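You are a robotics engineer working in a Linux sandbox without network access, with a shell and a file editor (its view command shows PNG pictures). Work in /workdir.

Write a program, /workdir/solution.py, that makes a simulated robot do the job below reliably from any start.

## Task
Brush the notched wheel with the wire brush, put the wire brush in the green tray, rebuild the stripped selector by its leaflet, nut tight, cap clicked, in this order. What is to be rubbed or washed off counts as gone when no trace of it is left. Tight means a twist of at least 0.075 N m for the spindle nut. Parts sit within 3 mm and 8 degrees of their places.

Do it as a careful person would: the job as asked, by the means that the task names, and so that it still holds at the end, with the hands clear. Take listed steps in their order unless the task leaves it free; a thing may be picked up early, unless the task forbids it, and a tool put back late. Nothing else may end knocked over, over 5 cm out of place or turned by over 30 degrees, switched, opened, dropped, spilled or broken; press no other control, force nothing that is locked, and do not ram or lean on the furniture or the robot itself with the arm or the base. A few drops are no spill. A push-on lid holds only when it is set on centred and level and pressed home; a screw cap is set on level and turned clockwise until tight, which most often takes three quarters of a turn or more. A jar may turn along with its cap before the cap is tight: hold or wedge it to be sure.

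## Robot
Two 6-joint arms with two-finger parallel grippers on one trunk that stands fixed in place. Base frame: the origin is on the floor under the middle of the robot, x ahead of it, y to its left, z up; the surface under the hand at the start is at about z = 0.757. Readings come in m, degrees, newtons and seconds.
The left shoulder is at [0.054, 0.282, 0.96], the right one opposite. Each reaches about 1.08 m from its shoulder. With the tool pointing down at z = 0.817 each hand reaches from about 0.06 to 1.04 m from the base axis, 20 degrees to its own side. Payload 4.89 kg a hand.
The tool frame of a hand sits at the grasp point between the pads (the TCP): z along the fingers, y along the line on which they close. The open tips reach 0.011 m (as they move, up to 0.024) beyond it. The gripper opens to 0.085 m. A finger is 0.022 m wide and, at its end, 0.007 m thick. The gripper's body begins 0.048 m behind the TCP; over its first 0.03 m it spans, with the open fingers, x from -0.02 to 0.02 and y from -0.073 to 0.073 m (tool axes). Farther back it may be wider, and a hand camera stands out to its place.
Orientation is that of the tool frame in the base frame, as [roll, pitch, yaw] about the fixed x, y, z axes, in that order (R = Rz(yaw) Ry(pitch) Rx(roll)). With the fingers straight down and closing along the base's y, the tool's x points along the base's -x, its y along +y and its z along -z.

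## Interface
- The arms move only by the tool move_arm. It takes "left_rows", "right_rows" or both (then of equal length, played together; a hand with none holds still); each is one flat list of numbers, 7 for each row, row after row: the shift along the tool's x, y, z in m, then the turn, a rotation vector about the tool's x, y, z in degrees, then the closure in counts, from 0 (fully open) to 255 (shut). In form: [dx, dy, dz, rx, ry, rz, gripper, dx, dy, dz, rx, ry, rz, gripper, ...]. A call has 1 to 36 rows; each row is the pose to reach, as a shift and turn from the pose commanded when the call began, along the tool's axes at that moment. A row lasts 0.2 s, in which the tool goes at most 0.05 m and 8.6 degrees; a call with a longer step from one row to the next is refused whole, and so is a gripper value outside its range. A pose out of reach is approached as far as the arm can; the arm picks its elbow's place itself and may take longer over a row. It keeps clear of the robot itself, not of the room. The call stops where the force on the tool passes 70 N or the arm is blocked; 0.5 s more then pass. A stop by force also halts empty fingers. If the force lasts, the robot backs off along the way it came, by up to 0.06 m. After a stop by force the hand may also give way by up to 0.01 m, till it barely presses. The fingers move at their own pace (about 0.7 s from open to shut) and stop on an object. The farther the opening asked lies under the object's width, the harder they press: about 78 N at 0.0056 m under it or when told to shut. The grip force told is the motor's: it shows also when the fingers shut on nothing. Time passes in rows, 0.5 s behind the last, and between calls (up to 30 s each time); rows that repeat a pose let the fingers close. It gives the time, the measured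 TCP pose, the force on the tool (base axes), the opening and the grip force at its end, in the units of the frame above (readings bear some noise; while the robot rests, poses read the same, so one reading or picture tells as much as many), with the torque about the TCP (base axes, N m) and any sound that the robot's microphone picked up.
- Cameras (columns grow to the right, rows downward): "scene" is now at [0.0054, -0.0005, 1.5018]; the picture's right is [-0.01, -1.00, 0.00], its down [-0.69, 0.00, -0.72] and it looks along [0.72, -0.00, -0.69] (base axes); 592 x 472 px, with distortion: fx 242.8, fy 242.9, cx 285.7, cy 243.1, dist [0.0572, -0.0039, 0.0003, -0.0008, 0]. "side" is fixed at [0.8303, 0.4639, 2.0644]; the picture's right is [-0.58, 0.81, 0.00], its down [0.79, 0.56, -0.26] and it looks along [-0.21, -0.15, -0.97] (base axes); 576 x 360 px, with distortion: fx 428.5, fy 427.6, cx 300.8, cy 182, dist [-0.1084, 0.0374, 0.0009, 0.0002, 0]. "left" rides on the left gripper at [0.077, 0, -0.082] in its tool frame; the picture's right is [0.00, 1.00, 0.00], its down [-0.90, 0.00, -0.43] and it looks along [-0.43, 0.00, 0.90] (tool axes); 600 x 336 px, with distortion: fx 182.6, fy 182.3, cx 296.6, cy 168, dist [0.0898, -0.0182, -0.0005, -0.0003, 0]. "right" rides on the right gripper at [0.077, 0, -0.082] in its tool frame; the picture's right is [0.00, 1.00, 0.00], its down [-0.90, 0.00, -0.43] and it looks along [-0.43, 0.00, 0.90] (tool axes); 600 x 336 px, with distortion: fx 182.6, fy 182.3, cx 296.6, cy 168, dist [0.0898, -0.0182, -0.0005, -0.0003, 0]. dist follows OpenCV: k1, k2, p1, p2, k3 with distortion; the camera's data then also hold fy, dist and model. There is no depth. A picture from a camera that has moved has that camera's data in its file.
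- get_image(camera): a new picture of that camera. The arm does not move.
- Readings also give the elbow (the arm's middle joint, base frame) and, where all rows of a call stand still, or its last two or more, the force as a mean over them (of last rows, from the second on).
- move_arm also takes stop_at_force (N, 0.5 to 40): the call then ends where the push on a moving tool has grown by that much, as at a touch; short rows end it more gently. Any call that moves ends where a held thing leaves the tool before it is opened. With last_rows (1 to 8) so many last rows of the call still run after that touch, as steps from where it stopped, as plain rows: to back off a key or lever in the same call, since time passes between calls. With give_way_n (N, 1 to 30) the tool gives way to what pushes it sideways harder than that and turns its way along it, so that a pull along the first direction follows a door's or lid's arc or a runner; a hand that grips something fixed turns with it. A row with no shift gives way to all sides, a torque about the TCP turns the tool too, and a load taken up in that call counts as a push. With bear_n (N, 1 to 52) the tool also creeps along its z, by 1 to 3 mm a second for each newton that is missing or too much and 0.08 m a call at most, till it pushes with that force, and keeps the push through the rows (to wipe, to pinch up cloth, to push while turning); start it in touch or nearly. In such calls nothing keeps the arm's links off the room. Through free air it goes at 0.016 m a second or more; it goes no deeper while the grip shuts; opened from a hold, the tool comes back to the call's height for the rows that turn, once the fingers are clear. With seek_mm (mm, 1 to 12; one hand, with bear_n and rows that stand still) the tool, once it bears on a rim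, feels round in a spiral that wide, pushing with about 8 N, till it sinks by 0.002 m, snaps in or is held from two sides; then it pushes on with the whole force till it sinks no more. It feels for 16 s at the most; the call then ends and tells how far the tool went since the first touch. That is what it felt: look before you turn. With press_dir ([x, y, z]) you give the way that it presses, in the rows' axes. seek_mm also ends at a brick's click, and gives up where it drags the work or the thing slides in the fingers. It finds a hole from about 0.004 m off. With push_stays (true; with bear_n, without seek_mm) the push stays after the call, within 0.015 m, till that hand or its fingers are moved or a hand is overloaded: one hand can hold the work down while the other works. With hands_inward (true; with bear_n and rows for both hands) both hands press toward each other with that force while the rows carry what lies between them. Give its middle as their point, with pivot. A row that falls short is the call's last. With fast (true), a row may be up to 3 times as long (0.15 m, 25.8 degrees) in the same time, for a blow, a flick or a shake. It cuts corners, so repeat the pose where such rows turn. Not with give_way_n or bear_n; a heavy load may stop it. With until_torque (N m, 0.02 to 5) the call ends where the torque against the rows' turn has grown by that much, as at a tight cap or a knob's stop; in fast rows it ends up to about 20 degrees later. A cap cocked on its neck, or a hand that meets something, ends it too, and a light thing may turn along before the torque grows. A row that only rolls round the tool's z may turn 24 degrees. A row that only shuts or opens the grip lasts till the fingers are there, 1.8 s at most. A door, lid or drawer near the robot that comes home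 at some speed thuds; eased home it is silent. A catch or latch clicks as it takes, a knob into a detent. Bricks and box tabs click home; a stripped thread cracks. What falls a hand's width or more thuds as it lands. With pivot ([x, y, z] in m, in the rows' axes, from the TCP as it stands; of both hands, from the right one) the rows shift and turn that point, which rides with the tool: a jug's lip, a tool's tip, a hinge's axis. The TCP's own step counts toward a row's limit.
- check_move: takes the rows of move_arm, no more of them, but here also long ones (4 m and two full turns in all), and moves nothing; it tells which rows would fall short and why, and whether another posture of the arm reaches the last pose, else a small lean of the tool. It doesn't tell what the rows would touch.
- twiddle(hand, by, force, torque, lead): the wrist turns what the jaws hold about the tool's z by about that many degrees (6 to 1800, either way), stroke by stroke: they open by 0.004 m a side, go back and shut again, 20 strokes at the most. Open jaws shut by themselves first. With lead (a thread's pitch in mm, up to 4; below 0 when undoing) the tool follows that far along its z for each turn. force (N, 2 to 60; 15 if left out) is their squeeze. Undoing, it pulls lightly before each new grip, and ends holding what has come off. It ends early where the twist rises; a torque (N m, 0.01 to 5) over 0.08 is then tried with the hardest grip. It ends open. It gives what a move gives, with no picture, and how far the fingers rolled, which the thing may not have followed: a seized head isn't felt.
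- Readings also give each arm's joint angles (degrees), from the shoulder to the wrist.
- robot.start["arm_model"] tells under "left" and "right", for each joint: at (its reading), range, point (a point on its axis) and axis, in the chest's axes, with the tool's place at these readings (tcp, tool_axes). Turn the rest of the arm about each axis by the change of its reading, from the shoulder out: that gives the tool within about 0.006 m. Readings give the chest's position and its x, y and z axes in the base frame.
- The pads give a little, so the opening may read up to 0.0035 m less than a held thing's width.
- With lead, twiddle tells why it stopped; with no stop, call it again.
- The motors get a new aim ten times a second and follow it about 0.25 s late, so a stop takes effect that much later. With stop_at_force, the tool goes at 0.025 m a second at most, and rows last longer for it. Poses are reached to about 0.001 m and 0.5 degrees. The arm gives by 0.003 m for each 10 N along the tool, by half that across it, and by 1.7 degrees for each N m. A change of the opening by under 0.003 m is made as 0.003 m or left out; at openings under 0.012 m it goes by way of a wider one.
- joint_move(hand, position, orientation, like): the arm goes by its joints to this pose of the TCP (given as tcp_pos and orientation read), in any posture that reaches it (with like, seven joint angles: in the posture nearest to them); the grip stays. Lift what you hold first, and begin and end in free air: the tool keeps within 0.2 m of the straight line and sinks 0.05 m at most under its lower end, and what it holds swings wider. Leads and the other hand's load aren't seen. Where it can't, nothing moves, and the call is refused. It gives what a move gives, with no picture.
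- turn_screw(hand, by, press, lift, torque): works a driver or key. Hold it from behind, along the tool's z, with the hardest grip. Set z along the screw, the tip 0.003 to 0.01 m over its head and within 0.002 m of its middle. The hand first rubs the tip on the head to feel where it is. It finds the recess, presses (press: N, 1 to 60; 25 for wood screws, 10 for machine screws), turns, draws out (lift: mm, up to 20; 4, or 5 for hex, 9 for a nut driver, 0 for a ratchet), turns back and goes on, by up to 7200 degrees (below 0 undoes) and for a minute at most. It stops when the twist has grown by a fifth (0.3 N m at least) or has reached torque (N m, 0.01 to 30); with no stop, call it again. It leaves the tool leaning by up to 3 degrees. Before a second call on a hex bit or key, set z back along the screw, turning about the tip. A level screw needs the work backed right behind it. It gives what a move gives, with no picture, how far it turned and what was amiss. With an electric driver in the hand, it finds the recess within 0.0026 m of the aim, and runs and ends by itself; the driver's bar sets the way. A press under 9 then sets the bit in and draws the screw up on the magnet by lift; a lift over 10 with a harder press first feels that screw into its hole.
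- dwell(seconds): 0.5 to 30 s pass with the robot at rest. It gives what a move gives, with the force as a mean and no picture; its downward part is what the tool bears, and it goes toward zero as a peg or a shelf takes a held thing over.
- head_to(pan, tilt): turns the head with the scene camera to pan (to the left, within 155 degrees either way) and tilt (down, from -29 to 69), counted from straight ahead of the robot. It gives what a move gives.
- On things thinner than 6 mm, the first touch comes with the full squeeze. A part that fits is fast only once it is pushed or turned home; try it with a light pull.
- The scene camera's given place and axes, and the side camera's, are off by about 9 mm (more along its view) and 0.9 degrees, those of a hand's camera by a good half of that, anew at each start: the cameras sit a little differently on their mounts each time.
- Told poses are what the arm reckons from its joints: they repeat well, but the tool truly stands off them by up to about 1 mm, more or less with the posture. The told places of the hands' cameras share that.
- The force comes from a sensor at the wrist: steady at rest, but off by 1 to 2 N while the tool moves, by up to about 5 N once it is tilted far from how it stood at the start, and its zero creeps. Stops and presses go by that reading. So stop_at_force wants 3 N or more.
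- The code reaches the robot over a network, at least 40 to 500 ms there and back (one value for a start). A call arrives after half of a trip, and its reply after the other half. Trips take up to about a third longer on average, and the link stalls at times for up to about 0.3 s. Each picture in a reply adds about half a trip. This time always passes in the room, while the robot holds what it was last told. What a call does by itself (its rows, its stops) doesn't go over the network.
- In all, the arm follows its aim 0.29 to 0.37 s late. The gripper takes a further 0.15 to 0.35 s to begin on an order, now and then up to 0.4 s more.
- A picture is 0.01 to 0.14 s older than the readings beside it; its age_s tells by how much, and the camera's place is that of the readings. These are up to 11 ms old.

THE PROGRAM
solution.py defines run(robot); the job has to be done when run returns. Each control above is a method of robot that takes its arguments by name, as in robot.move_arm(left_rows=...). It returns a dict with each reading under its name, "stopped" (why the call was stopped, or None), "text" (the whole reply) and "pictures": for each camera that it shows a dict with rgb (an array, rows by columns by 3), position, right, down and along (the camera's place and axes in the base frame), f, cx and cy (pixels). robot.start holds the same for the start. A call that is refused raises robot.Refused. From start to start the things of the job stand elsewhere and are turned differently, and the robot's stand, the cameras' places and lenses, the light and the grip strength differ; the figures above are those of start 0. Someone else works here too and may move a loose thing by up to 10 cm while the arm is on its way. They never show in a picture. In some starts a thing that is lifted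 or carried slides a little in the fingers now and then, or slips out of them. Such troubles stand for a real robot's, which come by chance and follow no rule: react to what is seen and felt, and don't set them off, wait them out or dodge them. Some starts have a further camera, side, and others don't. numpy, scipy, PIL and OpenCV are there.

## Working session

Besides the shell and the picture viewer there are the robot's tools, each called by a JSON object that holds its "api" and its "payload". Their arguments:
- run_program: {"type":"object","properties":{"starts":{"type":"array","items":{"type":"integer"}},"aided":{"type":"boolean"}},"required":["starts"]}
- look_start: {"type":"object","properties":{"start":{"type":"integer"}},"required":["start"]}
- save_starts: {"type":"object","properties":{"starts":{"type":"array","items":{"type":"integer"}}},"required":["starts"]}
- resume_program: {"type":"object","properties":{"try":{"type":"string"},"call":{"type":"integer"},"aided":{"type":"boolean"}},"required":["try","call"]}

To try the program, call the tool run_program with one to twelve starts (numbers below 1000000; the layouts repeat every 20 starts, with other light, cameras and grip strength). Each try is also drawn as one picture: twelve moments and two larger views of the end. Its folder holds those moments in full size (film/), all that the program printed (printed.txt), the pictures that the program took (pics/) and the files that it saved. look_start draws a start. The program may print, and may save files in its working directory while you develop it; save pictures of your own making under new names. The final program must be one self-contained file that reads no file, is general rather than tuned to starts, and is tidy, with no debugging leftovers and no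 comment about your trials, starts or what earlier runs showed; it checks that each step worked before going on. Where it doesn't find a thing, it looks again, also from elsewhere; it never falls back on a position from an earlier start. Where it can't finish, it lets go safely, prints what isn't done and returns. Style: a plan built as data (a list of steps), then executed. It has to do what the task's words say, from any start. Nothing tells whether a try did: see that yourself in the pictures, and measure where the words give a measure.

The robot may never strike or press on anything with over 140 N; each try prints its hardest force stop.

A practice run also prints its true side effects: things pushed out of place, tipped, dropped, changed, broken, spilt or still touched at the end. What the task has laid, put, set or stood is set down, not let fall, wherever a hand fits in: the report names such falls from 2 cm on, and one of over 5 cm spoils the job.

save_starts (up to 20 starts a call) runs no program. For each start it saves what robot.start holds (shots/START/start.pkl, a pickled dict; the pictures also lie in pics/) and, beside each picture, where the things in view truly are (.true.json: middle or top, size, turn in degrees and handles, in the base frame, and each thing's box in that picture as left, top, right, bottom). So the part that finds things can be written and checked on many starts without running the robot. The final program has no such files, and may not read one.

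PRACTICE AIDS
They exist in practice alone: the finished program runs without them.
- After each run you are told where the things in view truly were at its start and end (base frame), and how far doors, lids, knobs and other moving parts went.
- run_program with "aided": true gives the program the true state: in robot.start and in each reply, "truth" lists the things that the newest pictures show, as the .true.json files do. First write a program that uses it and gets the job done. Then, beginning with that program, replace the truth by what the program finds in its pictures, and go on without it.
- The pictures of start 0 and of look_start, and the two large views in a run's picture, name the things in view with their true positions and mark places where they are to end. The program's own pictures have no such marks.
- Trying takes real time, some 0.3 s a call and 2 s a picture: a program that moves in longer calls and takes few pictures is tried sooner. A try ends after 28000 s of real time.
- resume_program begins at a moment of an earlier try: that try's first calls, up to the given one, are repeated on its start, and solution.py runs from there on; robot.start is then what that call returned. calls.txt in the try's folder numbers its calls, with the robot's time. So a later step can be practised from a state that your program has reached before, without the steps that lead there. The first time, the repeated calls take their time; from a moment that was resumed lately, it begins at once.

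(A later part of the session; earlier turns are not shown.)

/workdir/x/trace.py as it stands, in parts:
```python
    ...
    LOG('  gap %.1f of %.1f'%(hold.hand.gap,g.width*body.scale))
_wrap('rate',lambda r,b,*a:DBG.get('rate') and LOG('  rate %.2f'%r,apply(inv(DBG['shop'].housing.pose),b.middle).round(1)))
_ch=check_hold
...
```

```bash
cd /workdir && cat src/55_survey.py src/70_brush.py src/90_plan.py; cat x/dbg.py
```

```text
# ---------------------------------------------------------------- looking round

def sight_board(shop):
    """Find the parts board roughly, turning the head if it does not show at once."""
    robot = shop.robot
    views = [View(picture) for name, picture in robot.start["pictures"].items() if name != "side"]
    for pan, tilt in ((0, 50), (25, 45), (-25, 45), (0, 35)):
        pose = find_board(views, shop.bench + 9)
        if pose is not None:
            shop.board, shop.housing = Body(BOARD, pose, shop.scale), Body(HOUSING, pose, shop.scale)
            return
        for hand in shop.hands:
            hand.go(raised(hand.aim, shop.bench + 390 - hand.aim[2, 3]))
            shop.park(hand)
        robot.head_to(pan=pan, tilt=tilt)
        views.append(View(robot.get_image(camera="scene")["pictures"]["scene"]))
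    raise Trouble("the parts board is not in sight")


def measure_board(shop, views, growth=0):
    """Fit the board to the views, and its size too if it may grow; the housing goes with it."""
    board = shop.board.at(raised(shop.board.pose, shop.bench - shop.board.foot))
    board = refine(board, views, np.diag([10, 10, 0, 0, 0, 3, growth]), (14, 12, 9, 6, 4, 3, 2, 2))
    board.pose = raised(board.pose, shop.bench - board.foot)
    housing = board.pose @ inv(shop.board.pose) @ shop.housing.pose
    shop.board, shop.scale = board, board.scale
    shop.move_selector(housing)


def calibrate_hand(shop, hand):
    for aside in (0, 100, -100):
        frame = shop.front @ turn(Z, -90) @ shift(aside - 40 * hand.side, 0, 9)
        found = calibrate(shop.sweep(frame, GRAIN_VIEWS, hand, OVER_LYING), frame[:3, 3] - 9 * Z)
        if found:
            hand.fix = found[0]
            return found[1]
    raise Trouble(f"the {hand.name} camera cannot be calibrated")


def sight_tray(shop, views):
    fit, pose = match_rectangles(views, (700, -100, shop.bench + 6), 750, range(-180, 0, 3),
                                 [(is_green, (-144, 144), (-38, 38), 1.0)])
    if fit > 0.85:
        views = best_views(views, pose[:3, 3], 100, 5)
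        trays = [refine(Body(TRAY, pose @ shift(slide, 0, -6), shop.scale), views, np.diag([8, 8, 0, 0, 0, 3, 0]), (8, 6, 4, 3, 2, 2))
                 for slide in range(-24, 25, 8)]
        shop.tray = max(trays, key=lambda tray: rate(tray, views))
    return fit > 0.85


def map_bench(shop):
    """Find the board and the tray, map the clutter round them and calibrate the hand cameras."""
    sight_board(shop)
    for hand in shop.hands:
        hand.go(hand.within_reach(raised(hand.aim, shop.bench + 390 - hand.aim[2, 3])))
    views = shop.sweep(shop.board.pose, HIGH_VIEWS)
    measure_board(shop, views, growth=3)
    shop.clutter = np.vstack([clutter_points([v for v in views if v.hand is hand], shop.bench + 60) for hand in shop.hands])
    shop.bench = np.mean([calibrate_hand(shop, hand) for hand in sorted(shop.hands, key=lambda h: abs(h.aim[1, 3]))])
    for view in views:
        view.correct(view.hand.fix)
    measure_board(shop, views, growth=3)
    if not sight_tray(shop, views):
        raise Trouble("the green tray is not in sight")


def take_stock(shop):
    """Find the brush and the selector's parts."""
    views = shop.sweep(shop.board.pose, LOW_VIEWS)
    measure_board(shop, views, growth=3)
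    shop.housing = refine(shop.housing, best_views(views, shop.housing.middle, 70, 6), LEVEL)
    sight_tray(shop, views)
    shop.loose = [Body(SPINDLE, shop.board.frame(*SPINDLE_STAND), shop.scale)]
    cloud = clutter_points(views, shop.bench)
    clutter = np.vstack([shop.clutter, cloud[cloud[:, 2] > shop.bench + 15]])
    x, y, _ = shop.board.local(clutter).T
    neighbours = KDTree(clutter).query_ball_point(clutter, 15, return_length=True)
    shop.clutter = clutter[((np.abs(x - 10) > 350) | (y > 100)) & (neighbours > 9)]
    explain_clutter(shop, shop.tray)
    spot_brush(shop, views, cloud)
    spot_parts(shop, views, level_grid(shop.board.pose, *PARTS_AREA, 0, 2))


def explain_clutter(shop, body):
    """Take a recognised thing out of the clutter."""
    outside = np.abs(body.local(shop.clutter) - body.model.middle) - (body.model.high - body.model.middle)
    shop.clutter = shop.clutter[outside.max(1) > 14]


def missing_parts(shop):
    missing = list(KIT)
    for body in (*shop.loose, *shop.fitted, shop.left.load, shop.right.load):
        if body and body.model in missing:
            missing.remove(body.model)
    return missing


def spot_brush(shop, views, cloud):
    """Look closely at the ridges in the cloud until one proves to be the brush."""
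    ground, lines = shop.ground(), []
    for line in find_ridges(cloud[cloud[:, 2] > ground.height(cloud, 4) + 6], shop.bench, 220 * shop.scale):
        if all(length((line - other)[:3, 3]) > 60 for other in lines):
            lines.append(line)
    guesses = [search_along(BRUSH, shop.scale, line, best_views(views, line[:3, 3], 100, 3), ground) for line in lines[:4]]
    for guess in ranked(guesses)[:2]:
        brush = search_along(BRUSH, shop.scale, guess.line, shop.inspect(guess.feelers), ground)
        if brush.likeness > LIKELY:
            shop.loose.append(brush)
            return explain_clutter(shop, brush)


def unknown_lumps(shop, views, grid, least):
    hulls, clutter = [hull for body in shop.bodies() for hull in body.hulls], Relief(shop.bench, (), shop.clutter)
    lumps = find_lumps(views, shop.ground(), grid, hulls[1:], least)
    return [lump for lump in lumps if np.median(clutter.height(lump, 25)) < shop.bench + 45]


def identify(shop, lump):
    """The part that a lump looks most like from close by, or None."""
    parts = [part for part in missing_parts(shop) if len(lump) > 4 * (part.radius - 15)]
    if not parts:
        return None
    middle, ground = lump.mean(0), shop.ground()
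    views = shop.inspect(0.7 * lump + 0.3 * middle + 6 * Z, floor=OVER_STANDING if SPINDLE in parts else OVER_LYING)
    close = unknown_lumps(shop, views, level_grid(shift(*middle), (-80, 80), (-80, 80), 0, 2), 0.055)
    if not any(length(other[:, None] - lump).min() < 3 for other in close):
        return None
    found = search(dict.fromkeys([*parts, NUT, CAP, SPRING]), shop.scale, lump, views, ground)
    return next((levelled(body, views, ground) for body in found if not shop.overlaps(body)), None)


def spot_parts(shop, views, grid):
    """Look closely at whatever lies on the grid until no part is missing."""
    passed, doubtful = [], []
    while missing_parts(shop) and len(passed) < 9:
        lumps = [lump for lump in unknown_lumps(shop, views, grid, 0.035)
                 if all(length(lump.mean(0) - spot) > 12 for spot in passed)]
        if not lumps:
            break
        lump = min(lumps[:max(1, len(missing_parts(shop)) - 2 * len(passed) - 1)], key=lambda lump: lump[0, 1])
        body = identify(shop, lump)
        if body and body.likeness > SURE and body.model in missing_parts(shop):
            shop.loose.append(body)
        else:
            passed.append(lump.mean(0))
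            doubtful.append(body)
    for body in ranked(filter(None, doubtful)):
        if body.likeness > LIKELY and body.model in missing_parts(shop) and not shop.overlaps(body):
            shop.loose.append(body)


def confirm(shop, body):
    """A fresh fit of a body that is believed to lie there, or None."""
    part, ground = body.model, shop.ground()
    views = shop.inspect(body.feelers, floor=OVER_STANDING if part is SPINDLE else OVER_LYING)
    best = on_own_merit(polish(settle(body, views, ground), views, ground), views, ground)
    if best.likeness < (SURE if body.score else 1.4 * SURE) or best.score < 0.8 * body.score:
        around = level_grid(shift(*body.middle), *[(-part.radius - 12, part.radius + 12)] * 2, 0, 6).reshape(-1, 3)
        found = ([search_along(part, shop.scale, body.line, views, ground)] if part is BRUSH
                 else search([part], shop.scale, around, views, ground))
        best = ranked([best] + [other for other in found if not shop.overlaps(other, body)])[0]
    return levelled(best, views, ground) if best.likeness > LIKELY else None


def locate(shop, part):
    """Where a loose part lies now; if it is not where it was, search round that place and then all over."""
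    place = shop.board.pose
    for extent in ("near", "board", "wide", None):
        for body in [body for body in shop.loose if body.model is part][::-1]:
            fresh = confirm(shop, body)
            shop.loose.remove(body)
            if fresh:
                shop.loose.append(fresh)
                return fresh
            place = shop.board.frame(*shop.board.local(body.middle)[:2])
        if extent is None:
            raise Trouble(f"the {part.name} is not to be found")
        frame, stations, area = {"near": (place, NEAR_VIEWS, NEAR_AREA), "board": (shop.board.pose, LOW_VIEWS, PARTS_AREA),
                                 "wide": (shop.board.frame(-40, -50, 20), LOW_VIEWS, WIDE_AREA)}[extent]
        views = shop.sweep(frame, stations)
        if stations is LOW_VIEWS:
            measure_board(shop, views)
        if part is BRUSH:
            spot_brush(shop, views, clutter_points(views, shop.bench))
        else:
            spot_parts(shop, views, level_grid(frame, *area, 0, 2))


# ---------------------------------------------------------------- brushing

WHEEL_GRIPS = [Grip((0, 0, 14.5), yaw, 22, cost=abs(yaw) / 4) for yaw in (-18, -33, -48)]
BRUSH_GRIPS = [Grip((60, 0, 22), yaw, 18, depth=10) for yaw in (0, 180)]
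BRISTLES, STROKE = 70.0, 22.0


def over_tray(shop, hand):
    """The pose of the held brush on the tray's floor, turned the way that suits the hand."""
    poses = [shop.tray.frame(0, 0, 4) @ spin for spin in spins(180)]
    return min(poses, key=lambda pose: hand.strain(hand.holding(pose)))


def wait_over_tray(shop, hand):
    shop.travel(hand, hand.within_reach(hand.holding(raised(over_tray(shop, hand), 25))))


def brushing_poses(shop, holder, brusher):
    """The wheel's pose for brushing, low over the bench, and the brush's pose on its rim."""
    relief, side = shop.relief(), holder.side
    bristles_ahead = turn(Z, 0 if brusher.load.pose[0, 0] < 0 else 180)
    for height, back, aside in itertools.product(range(50, 200, 15), (30, 60, 0, 90, -30), (0, 60, -60)):
        wheel = shop.front @ shift(back, aside, height) @ turn(X, -45 * side) @ turn(Z, 90 * side)
        rim = holder.load.at(wheel).frame(-38.5, 0, 5) @ turn(Z, -90 * side) @ turn(X, 90 * side)
        brush = rim @ bristles_ahead @ shift(-BRISTLES * shop.scale)
        strokes = [brush @ shift(way * STROKE) for way in (-1, 1)]
        if (all(holder.is_clear(holder.holding(wheel @ turn(Z, a)), relief, holder.gap) for a in NOTCHES[::2])
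                and all(brusher.is_clear(brusher.holding(pose), relief, brusher.gap) for pose in strokes)
                and min(apply(pose, BRUSH.vertices)[:, 0].min() for pose in strokes) > 250):
            return wheel, brush
    raise Trouble("there is no room for brushing")


def dirty_notches(holder):
    """The notches of the held wheel whose rims look darker than the metal further in."""
    view = holder.look()
    wheel = refine(holder.held, [view], in_plane(holder.pose, turning=3), (2.5, 2, 1.5))

    def lightness(degrees, radii):
        points = [turn(Z, degrees + d)[:3, :3] @ (-radius, 0, 10) for d in (-1, 0, 1) for radius in radii]
        return view.colours(wheel.world(points))[0].mean()

    return [notch for notch in NOTCHES
            if any(lightness(notch + d, (33.5, 34.5)) < 0.85 * lightness(notch + d, (28, 29)) for d in (-4, 4))]


def scrub(brusher, brush):
    """Rub the bristles to and fro over the rim with a steady push."""
    def tool(along, height):
        return brusher.holding(brush @ shift(along, 0, height))

    brusher.go(tool(0, 6))
    if not brusher.touch(tool(0, -10), step=1.5):
        brusher.go(tool(0, 15))
        raise Trouble("the bristles missed the wheel")
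    for _ in range(2):
        height = (inv(brush) @ brusher.held.pose)[2, 3]
        brusher.play([tool(STROKE * np.sin(row * np.pi / 3), height) for row in range(1, 37)], bear_n=5)
        brusher.check_load()
    brusher.go(tool(0, 15))


def brush_wheel(shop):
    brusher = shop.nearer_hand(shop.tray.middle)
    holder = shop.other(brusher)
    make_ready(shop, WHEEL, WHEEL_GRIPS, [holder])
    fetch(shop, BRUSH, BRUSH_GRIPS, [brusher])
    wait_over_tray(shop, brusher)
    fetch(shop, WHEEL, WHEEL_GRIPS, [holder])
    wheel, brush = brushing_poses(shop, holder, brusher)
    shop.travel(holder, holder.holding(wheel))
    ready = brusher.holding(brush @ shift(0, 0, 20))
    aside = shift(*170 * brusher.side * shop.front[:3, 1]) @ ready
    shop.travel(brusher, aside)
    notches = dirty_notches(holder) or NOTCHES
    try:
        for _ in range(4):
            check_hold(holder)
            brusher.go(ready)
            for notch in notches:
                holder.go(holder.holding(wheel @ turn(Z, -notch)))
                scrub(brusher, brush)
            brusher.go(ready, aside)
            holder.go(holder.holding(wheel))
            notches = dirty_notches(holder)
            if not notches:
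                break
    finally:
        brusher.move(aside)
    if notches:
        raise Trouble("some crust is left on the wheel")


def put_wheel_aside(shop):
    loaded = {hand.load.model: hand for hand in shop.hands if hand.load}
    if BRUSH in loaded:
        wait_over_tray(shop, loaded[BRUSH])
    if WHEEL in loaded:
        empty_hand(shop, loaded[WHEEL])


def stow_brush(shop):
    hand = next((hand for hand in shop.hands if hand.load), None)
    hand = hand or fetch(shop, BRUSH, BRUSH_GRIPS, [shop.nearer_hand(shop.tray.middle)])
    if not sight_tray(shop, shop.inspect(shop.tray.feelers, hand)):
        raise Trouble("the green tray is not in sight")
    check_hold(hand)
    set_down(shop, hand, over_tray(shop, hand))
    brush = locate(shop, BRUSH)
    if np.any(np.abs(shop.tray.local(brush.world(BRUSH.vertices))) > (148, 38, 42)):
        raise Trouble("the brush does not lie in the tray")


# ---------------------------------------------------------------- the plan

Step = namedtuple("Step", "title action details", defaults=[{}])
ADJUSTER_GRIPS = [Grip((7, 0, 0), 180, 12.7, ahead=6.5)]

PLAN = [
    Step("map the bench", map_bench),
    Step("find the parts", take_stock),
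    Step("brush the notched wheel", brush_wheel),
    Step("set the notched wheel down", put_wheel_aside),
    Step("put the wire brush in the green tray", stow_brush),
    Step("slide in the shift arm", fit, dict(
        part=ARM, seat=shift(0, 0, 25), method=slide_in_arm, stroke=36,
        grips=[Grip((0, -42, 4.5), 90, 12, depth=3)])),
    Step("put in the spindle", fit, dict(
        part=SPINDLE, seat=shift(0, 0, 25), method=put_on, stroke=42,
        grips=[Grip((0, 0, 51), 90, 8.2, depth=6)])),
    Step("put on the notched wheel", fit, dict(
        part=WHEEL, seat=shift(0, 0, 65.5), method=put_on, stroke=30, grips=WHEEL_GRIPS)),
    Step("screw the nut tight", fit, dict(
        part=NUT, seat=shift(0, 0, 83.5) @ turn(Z, 90), method=screw_on_nut, stroke=12,
        grips=[Grip((0, 0, 5.5), 0, 12.9)])),
    Step("turn the wheel back to its middle notch", centre_wheel),
    Step("put on the spring", fit, dict(
        part=SPRING, seat=shift(*POST, 62.5) @ turn(Z, -31), method=put_on, stroke=32,
        grips=[Grip((0, 0, 9), 0, 12.8, depth=4, ahead=3), Grip((0, 0, 9), 180, 12.8, depth=4, ahead=-3)])),
    Step("put on the detent lever", fit, dict(
        part=LEVER, seat=shift(*POST, 75.3), method=put_on_lever, stroke=19,
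        grips=[Grip((0, 0, 5), 97, 14, lean, depth=3, ahead=2) for lean in (-18, 0, 18)])),
    Step("click on the cap", fit, dict(
        part=CAP, seat=shift(*POST, 84.5) @ turn(Z, 90), method=click_on_cap, stroke=10,
        grips=[Grip((0, 0, 5.5), 0, 13.9)])),
    Step("put on the brass shoe", fit, dict(
        part=SHOE, seat=shift(*PIN, 34), method=put_on_shoe, stroke=14,
        grips=[Grip((0, 0, 5.5), 90, 18, ahead=5)])),
    *[Step(f"plug in the {which} cable adjuster", fit, dict(
        part=ADJUSTER, seat=shift(*socket) @ turn(X, 30), method=plug_in, stroke=18, grips=ADJUSTER_GRIPS))
      for which, socket in zip(("back", "front"), SOCKETS)],
]
ATTEMPTS = 5


def empty_hands(shop):
    for hand in sorted(shop.hands, key=lambda hand: not hand.lost_load):
        empty_hand(shop, hand)


def carry_out(shop, step):
    """Do a step, starting it afresh with empty hands after any trouble; tells whether it got done."""
    for attempt in range(ATTEMPTS):
        try:
            if attempt:
                empty_hands(shop)
            step.action(shop, **step.details)
            return True
        except (Trouble, shop.robot.Refused) as trouble:
            print(f"{step.title}: {trouble}")
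    return False


def withdraw(shop):
    empty_hands(shop)
    for hand in shop.hands:
        shop.park(hand)


def run(robot):
    shop = Workshop(robot)
    undone = list(itertools.dropwhile(lambda step: carry_out(shop, step), PLAN))
    carry_out(shop, Step("withdraw the hands", withdraw))
    print("Not done: " + "; ".join(step.title for step in undone) if undone else "All steps are done.")
import pickle,time as _t,os,traceback,io,resource
np.set_printoptions(precision=2,suppress=True,linewidth=170)
cv2.setNumThreads(1)
DBG={'n':0,'clock':0,'pic':0}
def LOG(*a):
    with open('log.txt','a') as f: print('[%d|%d|c%d]'%(DBG['n'],DBG['clock'],_t.process_time()),*a,file=f)
def SAVE(name,v):
    d={k:x for k,x in v.__dict__.items() if k not in('tint','edge_field','soft_edges','free')}; d['rgb']=d['rgb'].astype(np.uint8); d['hand']=v.hand.name
    pickle.dump(d,open(name+'.pkl','wb')); return v
def TRUTH(rep): return {t['name']:t for t in rep.get('truth',[]) if 'centre' in t}
def EXTRA(rep):
    return ' | '.join(l for l in rep['text'].split('\n') if not l.startswith(('clock','left_','right_','chest','head pan','left joints','right joints')))
class Spy:
    def __init__(s,r): s.r=r; s.start=r.start; s.Refused=r.Refused
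    def __getattr__(s,n):
        def f(**k):
            if DBG['n']>DBG.get('cap',1e9): raise RuntimeError('call cap')
            DBG['n']+=1; rep=getattr(s.r,n)(**k); DBG['clock']=rep.get('clock',DBG['clock'])
            if 'truth' in rep and n=='get_image': DBG['truth']=rep['truth']
            if n!='get_image' and EXTRA(rep): LOG('   >',n,EXTRA(rep).replace('the force on the tool changed by as much as was asked','TOUCH').split('; the commanded pose')[0][:200])
            return rep
        return f
_look=Hand.look
def _lk(self):
    v=_look(self); v.id=DBG['n']; v.truth=DBG.get('truth'); SAVE('p%04d'%v.id,v); return v
Hand.look=_lk
def DUMP(name,obj):
    names={id(v):k for k,v in globals().items() if isinstance(v,Model)}
    def enc(o):
        if isinstance(o,Model): return ('@M',names[id(o)])
        if isinstance(o,View): return ('@V',os.path.abspath(getattr(o,'file','p%04d'%o.id)),o.pose,o.hand.name)
        if isinstance(o,Spy): return None
        if isinstance(o,(Body,Hand,Workshop)): return ('@O',type(o).__name__,{k:enc(v) for k,v in o.__dict__.items() if k not in('reply','hands')})
        if isinstance(o,(list,tuple)): return [enc(x) for x in o]
        if isinstance(o,dict): return {k:enc(v) for k,v in o.items()}
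        return o
    pickle.dump(enc(obj),open(name+'.p','wb'))
def UNDUMP(f,robot=None):
    vs=[]
    def dec(o):
        if isinstance(o,tuple):
            if o[0]=='@M': return globals()[o[1]]
            if o[0]=='@V':
                p=o[1] if os.path.exists(o[1]+'.pkl') else os.path.join(os.path.dirname(os.path.abspath(f)),os.path.basename(o[1]))
                v=View.__new__(View); v.__dict__.update(pickle.load(open(p+'.pkl','rb'))); v.rgb=v.rgb.astype(np.float32); v.correct(inv(v.told)@o[2]); v.file=p; vs.append(v); return v
            x=object.__new__(globals()[o[1]]); x.__dict__.update({k:dec(v) for k,v in o[2].items()})
            if 'robot' in x.__dict__: x.robot=robot
            if o[1]=='Workshop': x.hands=x.left,x.right; DBG['shop']=x
            return x
        if isinstance(o,list): return [dec(x) for x in o]
        if isinstance(o,dict): return {k:dec(v) for k,v in o.items()}
        return o
    r=dec(pickle.load(open(f,'rb')))
    for v in vs:
        if 'shop' in DBG: v.hand=getattr(DBG['shop'],v.hand)
    return r
```

```bash
cd /workdir && sed -i "s/_wrap('rate',lambda r,b,\*a:/_wrap('rate',lambda r,b,*a,**k:/" x/trace.py && for d in runs/027_*; do grep '^\[' $d/log.txt | grep -v logfail > $d/l2 && mv $d/l2 $d/log.txt; done; grep -n "STEP\|!!" runs/027_start0/log.txt | cut -c1-150; cat ed.py; cat dev.py
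```

```text
1:[0|0|c0] STEP 0 map the bench
2:[55|95|c17] STEP 1 find the parts
20:[236|439|c162] STEP 2 brush the notched wheel
51:[345|689|c168] STEP 3 set the notched wheel down
54:[353|708|c168] STEP 4 put the wire brush in the green tray
60:[378|746|c170] STEP 5 slide in the shift arm
66:[395|772|c172] !! slide in the shift arm: the shift arm slipped from the fingers
93:[441|858|c190] STEP 6 put in the spindle
121:[483|926|c193] STEP 7 put on the notched wheel
155:[524|985|c196] STEP 8 screw the nut tight
237:[591|1236|c202] !! screw the nut tight: the spindle nut does not sit in its place
def sub(f,a,b,n=1):
    import glob
    f=glob.glob('/workdir/src/%s*.py'%f)[0] if f[0].isdigit() else f
    s=open(f).read()
    assert s.count(a)>=1,(f,a)
    assert n!=1 or s.count(a)==1,(f,a,s.count(a))
    open(f,'w').write(s.replace(a,b))
def fn(f,name,new):
    "replace a def (any indent) by new text"
    import glob,re
    f=glob.glob('/workdir/src/%s*.py'%f)[0] if f[0].isdigit() else f
    L=open(f).read().split('\n')
    i=[k for k,l in enumerate(L) if re.match(r'\s*(def|class) %s\b'%name,l)];assert len(i)==1,(name,i);i=i[0]
    ind=len(L[i])-len(L[i].lstrip());j=i+1
    while j<len(L) and (not L[j].strip() or len(L[j])-len(L[j].lstrip())>ind): j+=1
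    if new.strip():
        while not L[j-1].strip(): j-=1
    L[i:j]=new.strip('\n').split('\n') if new.strip() else []
    open(f,'w').write('\n'.join(L))
import glob,pickle,time,sys,json,os,re
for _f in sorted(glob.glob('/workdir/src/*.py')): exec(compile(open(_f).read(),_f,'exec'))
np.set_printoptions(precision=2,suppress=True,linewidth=170)
def load(f):
    v=View.__new__(View); v.__dict__.update(pickle.load(open(f if f.endswith('.pkl') else f+'.pkl','rb'))); v.rgb=v.rgb.astype(np.float32); v.correct(inv(v.told)@v.pose); return v
def crop(v,P,mm=20,size=300,pts=(),aspect=1.0,gamma=0.8):
    P=np.array(P,float);uv=v.project(P);half=mm*v.focal[0]/((P-v.eye)@v.pose[:3,2]);S=size/2/half
    M=np.array([[-1/S,0,uv[0]+half],[0,-1/S,uv[1]+half*aspect]])
    im=cv2.warpAffine(v.rgb,M,(size,int(size*aspect)),flags=cv2.INTER_CUBIC|cv2.WARP_INVERSE_MAP)
    im=np.ascontiguousarray((255*(im.clip(0,255)/255)**gamma).astype(np.uint8)[...,::-1])
    for Q,col in zip(pts,[(0,0,255),(0,255,0),(255,255,0),(255,0,255)]):
        for u in v.project(np.array(Q,float).reshape(-1,3)):
            x,y=(M[:,2]-u)*S
            if 0<=x<size-1 and 0<=y<im.shape[0]-1: im[int(y):int(y)+2,int(x):int(x)+2]=col
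    return im
def whole(v): return v.rgb[::-1,::-1,::-1].astype(np.uint8)
def grid(ims,n):
    ims=list(ims);h=max(i.shape[0] for i in ims);w=max(i.shape[1] for i in ims)
    ims=[cv2.copyMakeBorder(np.ascontiguousarray(i),0,h-i.shape[0],0,w-i.shape[1],0) for i in ims]
    while len(ims)%n: ims.append(np.zeros_like(ims[0]))
    return np.vstack([np.hstack(ims[i:i+n]) for i in range(0,len(ims),n)])
def label(im,t):
    im=np.ascontiguousarray(im);cv2.putText(im,str(t),(3,13),0,0.45,(0,255,255),1,cv2.LINE_AA);return im
def show(ims,n,f='a'): cv2.imwrite(f'/workdir/v/{f}.png',grid(ims,n))
def truth(s):
    T={}
    for f in glob.glob(f'/workdir/shots/{s%20}/pics/*.true.json'):
        for t in json.load(open(f))['things']:
            if 'centre' in t and 'size' in t:
                n=t['name'].split()[-1];t['c']=np.array(t['centre'])*1000
                if n=='adjuster' and n in T and length(T[n]['c']-t['c'])>10: n='adjuster2'
                T[n]=t
    return T
def rect(v,F,xs,ys,z=0,res=0.2,g=10,gamma=0.8):
    rgb,_=v.colours(level_grid(F,xs,ys,z,res));im=np.ascontiguousarray((255*(rgb/255)**gamma).astype(np.uint8)[::-1,:,::-1])
    if g:
        for x in range(-(-xs[0]//g)*g,xs[1],g):
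            for y in range(-(-ys[0]//g)*g,ys[1],g): cv2.circle(im,(int((x-xs[0])/res),im.shape[0]-1-int((y-ys[0])/res)),1 if x or y else 3,(0,0,255) if x%(5*g) or y%(5*g) else (0,255,255),-1)
    return im
def TB(s):
    h=truth(s)['housing'];return shift(*h['c'][:2],h['foot_top_z'][0]*1000)@turn(Z,h['yaw'])@shift(0,-1.5,0)
def views(s,pat='s*'): return [load(f) for f in sorted(glob.glob(sorted(glob.glob(f'/workdir/runs/*_start{s}'))[-1]+f'/{pat}.pkl')) if 'cal.pkl' not in f]
exec(open('/workdir/x/dbg.py').read()); Hand.look=_look; LOG=print
def near(T,p):
    n=min(T,key=lambda n:length((T[n]['c']-p)[:2])+99*(n in('board','housing')));return n if length((T[n]['c']-p)[:2])<45 else '-'
def short(b): return b.model.name.split()[-1][:4]
def fix(shop):
    if 'board' not in shop.__dict__: shop.board=Body(BOARD,shop.housing.pose,shop.scale)
    return shop
def TT(views):
    o=[]
    for v in views:
        for t in v.truth or []:
            if 'centre' in t and 'size' in t and not any(t['name']==u['name'] and length(np.subtract(t['centre'],u['centre']))<.005 for u in o): t['c']=np.array(t['centre'])*1000;o.append(t)
    return o
PARTS={p.name.split()[-1]:p for p in (*KIT,BRUSH)}
def tpart(t): return PARTS.get(t['name'].split()[-1]) if t['name'] not in('domed hub cap','roller lever','selector wheel') else None
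def PV(R,a,b): return [load(x) for x in sorted(glob.glob('/workdir/runs/%s/p*.pkl'%R)) if a<int(x[-8:-4])<=b]
def CK(R,i): return UNDUMP(glob.glob('/workdir/runs/%s/c_%d_*.p'%(R,i))[0])
```

```bash
cd /workdir && X='^[0-9]* rate ' W=170 ./lg 027_start0 524 595; echo; grep -n "STEP\|!!" runs/027_start19/log.txt | cut -c1-150 | tail -8
```

```text
524 STEP 8 screw the nut tight
533 confirm nut L1.10 [-163.8 -56.8 4. ] y82 t0
533 pick left w 12.9 ah 0.0 open 21 cost 35 tilt 0
539 gap 12.8 of 12.9
542 true-held [-0.2 0.2 -1.3] tilt 20 dyaw -180 SLID
548 STATE h-88 whee 0,1,75 y0 t0 | arm 0,-22,35 y0 t0 | spin 0,1,58 y0 t0 | nut 10,64,114 y-101 t0
551 hold [-1.74 0. 0. ] [0. 0. 0.]
553 touch [0.1 1.3 90.6] y90 gap 12.8 F [0.9 -0.6 0.4] Tz -0.02
554 twiddle [0.2 2. 88.6] y90 gap 20.0 F [0.4 0.6 -0.5] Tz -0.01
555 twiddle [0.4 2.3 86.6] y90 gap 20.0 F [0.2 0.3 0. ] Tz -0.01
556 twiddle [0.3 2.5 84.9] y90 gap 20.0 F [0.8 -0.2 -0.3] Tz -0.02
557 > twiddle fingers rolled: 10.0 | strokes: 2 | stopped: the twist at the wrist rose to the torque asked for
557 twiddle [1.2 2.4 84.8] y66 gap 21.2 F [0.1 0. -0.1] Tz -0.01
559 >  row 16 (left hand): the torque grew by the amount asked
561 >  row 8 (left hand): the torque grew by the amount asked
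572 STATE h-88 whee 1,0,75 y-8 t0 | arm -1,-22,35 y-3 t0 | spin 0,1,58 y-8 t0 | nut 0,1,88 y-123 t0
572 SEAT nut L0.45 [0.1 -0.1 -0.7] [3. -2. 4.] [-2.4 -7.1]
581 STATE h-88 whee 1,0,75 y-8 t0 | arm -1,-22,35 y-3 t0 | spin 0,1,58 y-8 t0 | nut 0,1,88 y-123 t0
581 SEAT nut L0.35 [0.6 -0.2 -0.7] [0. -3. 0.] [-2.4 -7.2]
591 STATE h-88 whee 1,0,75 y-8 t0 | arm -1,-22,35 y-3 t0 | spin 0,1,58 y-8 t0 | nut 0,1,88 y-123 t0
591 SEAT nut L0.34 [0.2 -0.4 -0.6] [1. -1. 3.] [-2.4 -7.1]
591 !! screw the nut tight: the spindle nut does not sit in its place

90:[386|736|c171] STEP 6 put in the spindle
118:[427|790|c174] STEP 7 put on the notched wheel
152:[470|859|c178] STEP 8 screw the nut tight
159:[493|886|c179] !! screw the nut tight: the spindle nut slipped from the fingers
201:[576|1297|c187] !! screw the nut tight: the nut does not run down its thread
203:[580|1308|c187] !! screw the nut tight: the spindle nut slipped from the fingers
240:[620|1664|c192] !! screw the nut tight: the nut does not run down its thread
249:[645|1714|c194] !! screw the nut tight: the spindle nut slipped from the fingers
```

```bash
cd /workdir && X='^[0-9]* rate ' W=170 ./lg 027_start19 470 650
```

```text
470 STEP 8 screw the nut tight
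479 confirm nut L1.10 [-132.4 -57.3 3.8] y127 t0
479 pick left w 12.9 ah 0.0 open 20 cost 34 tilt 0
485 gap 12.5 of 12.2
488 true-held [-0. 0.1 -0.9] tilt 20 dyaw 0 
493 > move_arm heard: thud | stopped in row 4 (left hand): the held thing left the tool
493 !! screw the nut tight: the spindle nut slipped from the fingers
504 search nut L0.49 [5.3 64.8 -2.4] y86 t87
504 confirm None
525 search cap L0.52 [-2. 139.4 -3.5] y-106 t84
534 search nut L1.27 [62.9 138.6 -4.8] y137 t1 | cap 0.88 t0
543 confirm nut L1.35 [62.5 138.7 -4.3] y137 t0
543 pick left w 12.9 ah 0.0 open 20 cost 38 tilt 0
549 gap 12.5 of 12.2
552 true-held [-0.4 0.4 -0.2] tilt 20 dyaw -1 
558 STATE h-85 whee 0,1,75 y-4 t0 | arm 0,-21,35 y1 t0 | spin 0,1,58 y-1 t0 | nut 4,67,124 y84 t0
563 touch [0.1 -0. 90.1] y90 gap 12.5 F [0. -0.5 0.8] Tz 0.01
564 twiddle [0.3 0.6 87.8] y90 gap 20.0 F [0.4 -0.4 -0.3] Tz -0.02
565 twiddle [0.2 0.1 86.1] y90 gap 20.0 F [-0.2 -0.9 0. ] Tz -0.02
566 > twiddle fingers rolled: 469.0 | strokes: 5 | stopped: the twist at the wrist rose to the torque asked for
566 twiddle [-1.2 0.6 85.3] y28 gap 20.9 F [0.1 -0.3 0. ] Tz 0.0
568 >  row 20 (left hand): the torque grew by the amount asked
572 >  row 9 (left hand): the torque grew by the amount asked
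573 > twiddle fingers rolled: -720.0 | strokes: 5
573 twiddle [0.3 0.9 83.6] y141 gap 20.0 F [-0.3 -0.2 -0.2] Tz -0.02
574 > twiddle fingers rolled: -720.0 | strokes: 6
574 twiddle [-0. 0.4 87.4] y141 gap 20.0 F [0. -0.3 0.1] Tz -0.02
575 > twiddle fingers rolled: -630.0 | strokes: 5 | stopped: it has come off its thread and is still held
575 twiddle [0.6 0.9 94.8] y-129 gap 12.5 F [0.1 0.1 0.2] Tz -0.02
576 !! screw the nut tight: the nut does not run down its thread
580 >  row 10 (left hand): the held thing left the tool
580 !! screw the nut tight: the spindle nut slipped from the fingers
592 search nut L1.28 [262.3 -217.1 -3.4] y120 t3 | nut 0.45 t90
592 confirm nut L1.28 [262.2 -217.1 -4.3] y121 t0
592 pick left w 12.9 ah 0.0 open 20 cost 33 tilt 0
599 gap 12.5 of 12.2
602 true-held [0.7 -0.2 -0.5] tilt 20 dyaw -0 
608 STATE h-85 whee 1,0,75 y7 t0 | arm 1,-22,35 y3 t0 | spin 0,1,58 y8 t0 | nut 6,66,113 y84 t0
611 hold [2.29 0. 0. ] [0. 0. 0.]
613 touch [0.1 0. 91.1] y90 gap 12.5 F [-0.8 -0.6 0.6] Tz -0.01
614 twiddle [-1. -2.1 89.3] y90 gap 20.0 F [0. -0.5 -0.2] Tz -0.02
615 twiddle [-0.6 -2.3 87.8] y90 gap 20.0 F [0.2 -0.3 0.2] Tz -0.01
616 > twiddle fingers rolled: 469.0 | strokes: 5 | stopped: the twist at the wrist rose to the torque asked for
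616 twiddle [-2.9 -0.9 86.6] y20 gap 20.9 F [-0.7 -0.3 -0.2] Tz -0.02
617 > twiddle fingers rolled: -720.0 | strokes: 5
617 twiddle [2.7 1.4 89.1] y-160 gap 19.7 F [-0.5 -0.6 -0.5] Tz -0.02
618 > twiddle fingers rolled: -720.0 | strokes: 5
618 twiddle [2.8 1. 91.9] y-160 gap 19.7 F [-0.3 -0.4 -0.1] Tz -0.02
619 > twiddle fingers rolled: -580.0 | strokes: 4 | stopped: it has come off its thread and is still held
619 twiddle [0.4 3.4 99.1] y-120 gap 12.5 F [-0.3 0.3 0. ] Tz -0.01
620 !! screw the nut tight: the nut does not run down its thread
624 touch [279.9 -235.3 -4.5] y60 gap 12.5 F [-0.8 0. 0.6] Tz 0.01
636 search nut L1.25 [267. -218.9 -3.4] y120 t4
636 confirm nut L1.25 [266.9 -218.9 -4.3] y119 t0
636 pick left w 12.9 ah 0.0 open 20 cost 33 tilt 0
643 gap 12.5 of 12.2
645 > move_arm heard: thud | stopped in row 6 (left hand): the held thing left the tool
645 !! screw the nut tight: the spindle nut slipped from the fingers
645 FAILED
647 > move_arm right hand out of reach, approached as far as the arm can: row 18 (row 18: the arm would meet the other arm; short by 0.032 m and 2.0 degrees)
647 GO miss [-58.37 -222. 70.67] [-1.63 4.18 8.48] at [620.7 113.6 959.3] [32.4, 33.7, 0.0, 78.7, 127.9, 86.2, 1.8] [-21.5 -30.5 16.6]
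647 CRASH Traceback (most recent call last):
```

```bash
cd /workdir && for r in 1 3; do n=$(grep "STEP 11" runs/027_start$r/log.txt | sed 's/^\[\([0-9]*\).*/\1/'); X='^[0-9]* rate ' W=230 ./lg 027_start$r $n | head -42; echo; done; tail -3 runs/027_start1/calls.txt | cut -c1-300
```

```text
622 STEP 11 put on the detent lever
632 confirm lever L1.79 [-323.1 -52.2 -4.3] y102 t18
632 pick left w 14 ah 2 open 22 cost 50 tilt 2
637 gap 13.7 of 13.7
640 true-held [0.4 -0.1 0.1] tilt 2 dyaw -0 
646 STATE h-99 whee 0,2,74 y0 t1 | arm -2,-20,35 y-3 t0 | spin 0,2,58 y-1 t1 | spri -44,28,68 y-180 t0 | leve 6,55,111 y-16 t18 | nut 0,2,88 y-71 t1
652 touch [-43.6 27. 74.6] y-9 gap 13.7 F [1.5 -0.4 0.9] Tz 0.02
664 STATE h-99 whee 0,1,74 y-1 t0 | arm -2,-20,35 y-3 t0 | spin 0,1,58 y-1 t0 | leve -44,15,74 y-2 t4 | nut 0,1,88 y-71 t0
664 SEAT lever L1.41 [-0.1 0.3 -0.9] [4. -3. -1.] [-2.4 0.4]
665 STEP 12 click on the cap
674 confirm cap L1.67 [-199.8 -27.7 4.4] y101 t0
674 pick left w 13.9 ah 0.0 open 22 cost 41 tilt 0
680 gap 13.7 of 13.6
682 > move_arm heard: thud | stopped in row 4 (left hand): the held thing left the tool
682 !! click on the cap: the pivot cap slipped from the fingers
693 search cap L1.50 [-105.8 49.7 6. ] y-94 t90
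693 confirm cap L1.50 [-105.7 49.8 6.3] y-94 t90
693 plan_move to cap L1.50 [89.1 -231.2 -3.9] y-150 t0 tool tilt 60
693 pick left w 13.9 ah 0 open 22 cost 45 tilt 30
700 gap 13.7 of 13.6
704 touch [90.8 -235.8 -2.9] y-150 gap 13.7 F [3. -1.7 0.1] Tz -0.16
716 confirm cap L1.47 [88. -230.5 -3.9] y-152 t0
716 pick left w 13.9 ah 0.0 open 22 cost 38 tilt 0
723 gap 13.7 of 13.6
726 true-held [-0.2 0.4 -0.2] tilt 20 dyaw -99 
732 STATE h-99 whee 0,1,74 y-1 t0 | arm -2,-20,35 y-3 t0 | spin 0,1,58 y-1 t0 | spri -44,28,68 y-180 t0 | leve -44,15,74 y-2 t4 | nut 0,1,88 y-71 t0 | cap 8,66,114 y-18 t0
737 touch [-44.1 26.1 85.8] y90 gap 13.7 F [0.5 0.1 0.6] Tz 0.0
738 bear [-43.9 26.7 85.6] y90 gap 13.7 F [-1.3 0.9 12.4] Tz 0.0
739 > move_arm the left tool went since the first touch: [-0.0008, -0.0005, 0.0002] | stopped in row 6 (left hand): it sank and bears again, or is held from two sides
739 bear [-43.7 26.9 85.8] y90 gap 13.7 F [1.2 0.5 1.1] Tz -0.01
740 > move_arm heard: snap
740 bear [-44. 27.9 84.1] y90 gap 13.7 F [-11.4 4.3 42.6] Tz 0.02
741 bear [-43.6 28.4 83.5] y90 gap 13.7 F [-9.3 3.8 44.9] Tz 0.02
743 GO miss [0.89 0.25 -25.36] [0.03 0.85 0.01] at [822.8 86.5 882.3] [14.7, 52.3, 0.0, 52.3, 106.2, 91.1, 5.6] [1. -0.1 -0.9]
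743 !! click on the cap: the left hand was held up
767 search cap L0.35 [-38. 153.4 -3.5] y-105 t83 | spring 0.31 t90
775 search cap L0.36 [-2.7 116.9 -1.5] y-102 t93
800 search nut L0.28 [-76.9 62.2 -2.2] y-173 t87 | spring 0.26 t90
848 search cap L0.42 [332.6 -55.8 -3.2] y-92 t89 | spring 0.41 t90
858 search spring L0.40 [-184.2 61.8 -1.4] y178 t87 | nut 0.38 t90 | cap 0.37 t90
868 search spring L0.32 [320.7 28.2 -2.7] y-93 t94
904 search nut L0.44 [0.3 128.9 -0.5] y-100 t91 | spring 0.38 t90 | cap 0.31 t90

589 STEP 11 put on the detent lever
598 confirm lever L1.34 [13.2 -151.1 -0.7] y-70 t169
598 plan_move to lever L1.34 [254.5 -223.9 -2.9] y150 t90 tool tilt 40
598 pick left w 37.5 ah 7.5 open 43 cost 58 tilt 51
605 gap 36.1 of 35.5
608 touch [279.2 -242.4 6.4] y151 gap 36.1 F [-0.6 0.6 1.5] Tz -0.09
620 search lever L1.13 [255.2 -225.5 -3.7] y156 t90
620 confirm lever L1.13 [255.4 -225.6 -3.6] y156 t90
620 plan_move to lever L1.13 [254.5 -223.9 -0.7] y-67 t4 tool tilt 41
620 pick right w 37.5 ah 7.5 open 43 cost 53 tilt 50
626 gap 35.2 of 35.5
629 touch [280.4 -231.9 4.6] y-68 gap 35.2 F [-0.9 0.2 1.5] Tz -0.1
640 search lever L1.41 [256.7 -222.4 -2.9] y-67 t18 | lever 0.87 t180
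640 confirm lever L1.41 [256.7 -222.4 -2.9] y-67 t18
640 pick left w 14 ah 2 open 21 cost 39 tilt 3
647 gap 13.1 of 13.3
650 true-held [0.1 -0.9 0.2] tilt 3 dyaw -0 
656 STATE h-90 whee 0,1,74 y-2 t0 | arm -1,-22,35 y-3 t0 | spin 0,1,58 y-2 t0 | spri -44,27,69 y67 t0 | leve -1,58,123 y-10 t17 | nut 0,1,88 y170 t0
662 touch [-44. 27.1 75.5] y-9 gap 13.1 F [-1.2 -0.2 1.4] Tz 0.0
673 STATE h-90 whee 0,1,74 y-2 t0 | arm -1,-22,35 y-3 t0 | spin 0,1,58 y-2 t0 | spri -44,27,69 y67 t0 | leve -44,15,74 y-2 t5 | nut 0,1,88 y170 t0
673 SEAT lever L1.18 [-0.2 0.1 -0.2] [4. -3. -1.] [-2. 0.4]
674 STEP 12 click on the cap
683 confirm cap L1.64 [-166.5 -41.6 4.3] y88 t0
683 pick left w 13.9 ah 0.0 open 21 cost 34 tilt 0
689 gap 13.1 of 13.2
692 true-held [0.3 -0.3 -0.4] tilt 20 dyaw -168 
698 STATE h-90 whee 0,1,74 y-2 t0 | arm -1,-22,35 y-3 t0 | spin 0,1,58 y-2 t0 | spri -44,27,69 y67 t0 | leve -44,15,74 y-2 t5 | nut 0,1,88 y170 t0 | cap 1,69,114 y-81 t0
703 touch [-43.2 26.7 88.3] y90 gap 13.1 F [-1.5 -0.8 1.4] Tz 0.0
704 bear [-43.4 26.8 84.8] y90 gap 13.1 F [-2.9 -0.6 9.9] Tz 0.0
705 > move_arm the left tool went since the first touch: [-0.0002, 0.002, 0.0001] | stopped in row 6 (left hand): it sank and bears again, or is held from two sides
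705 bear [-45. 26.6 84.9] y90 gap 13.1 F [-1.5 -0.6 3.2] Tz -0.01
706 bear [-45.5 28.6 79.5] y90 gap 13.1 F [-9.3 0.3 43.4] Tz 0.02
707 GO miss [1.54 1.46 -13.71] [-0.2 0. -0.11] at [758.9 297.8 867.5] [-0.9, 36.8, 0.0, 82.4, 119.2, 90.2, -0.7] [2.2 3.8 13.5]
707 !! click on the cap: the left hand was held up
708 GO miss [-1.7 -2. -7.95] [0.3 0.7 0. ] at [757.2 295.8 891.3] [-0.8, 35.3, 0.0, 80.7, 115.4, 89.9, -0.6] [-1.2 -0.6 -0.4]
708 !! click on the cap: the left hand was held up
710 touch [268.6 -236. -10.6] y60 gap 12.9 F [-0.9 -1.6 1.3] Tz 0.0
722 search cap L1.41 [254.2 -223.5 -4.6] y91 t4 | cap 0.72 t90
722 confirm cap L1.41 [254.2 -223.6 -3.8] y92 t0
722 pick left w 13.9 ah 0.0 open 21 cost 34 tilt 0
729 gap 13.1 of 13.2
738 housing moved [-1.14 0.58] 0.96

924 1804.8 s move_arm
925 1807.5 s move_arm
926 1807.7 s get_image
```

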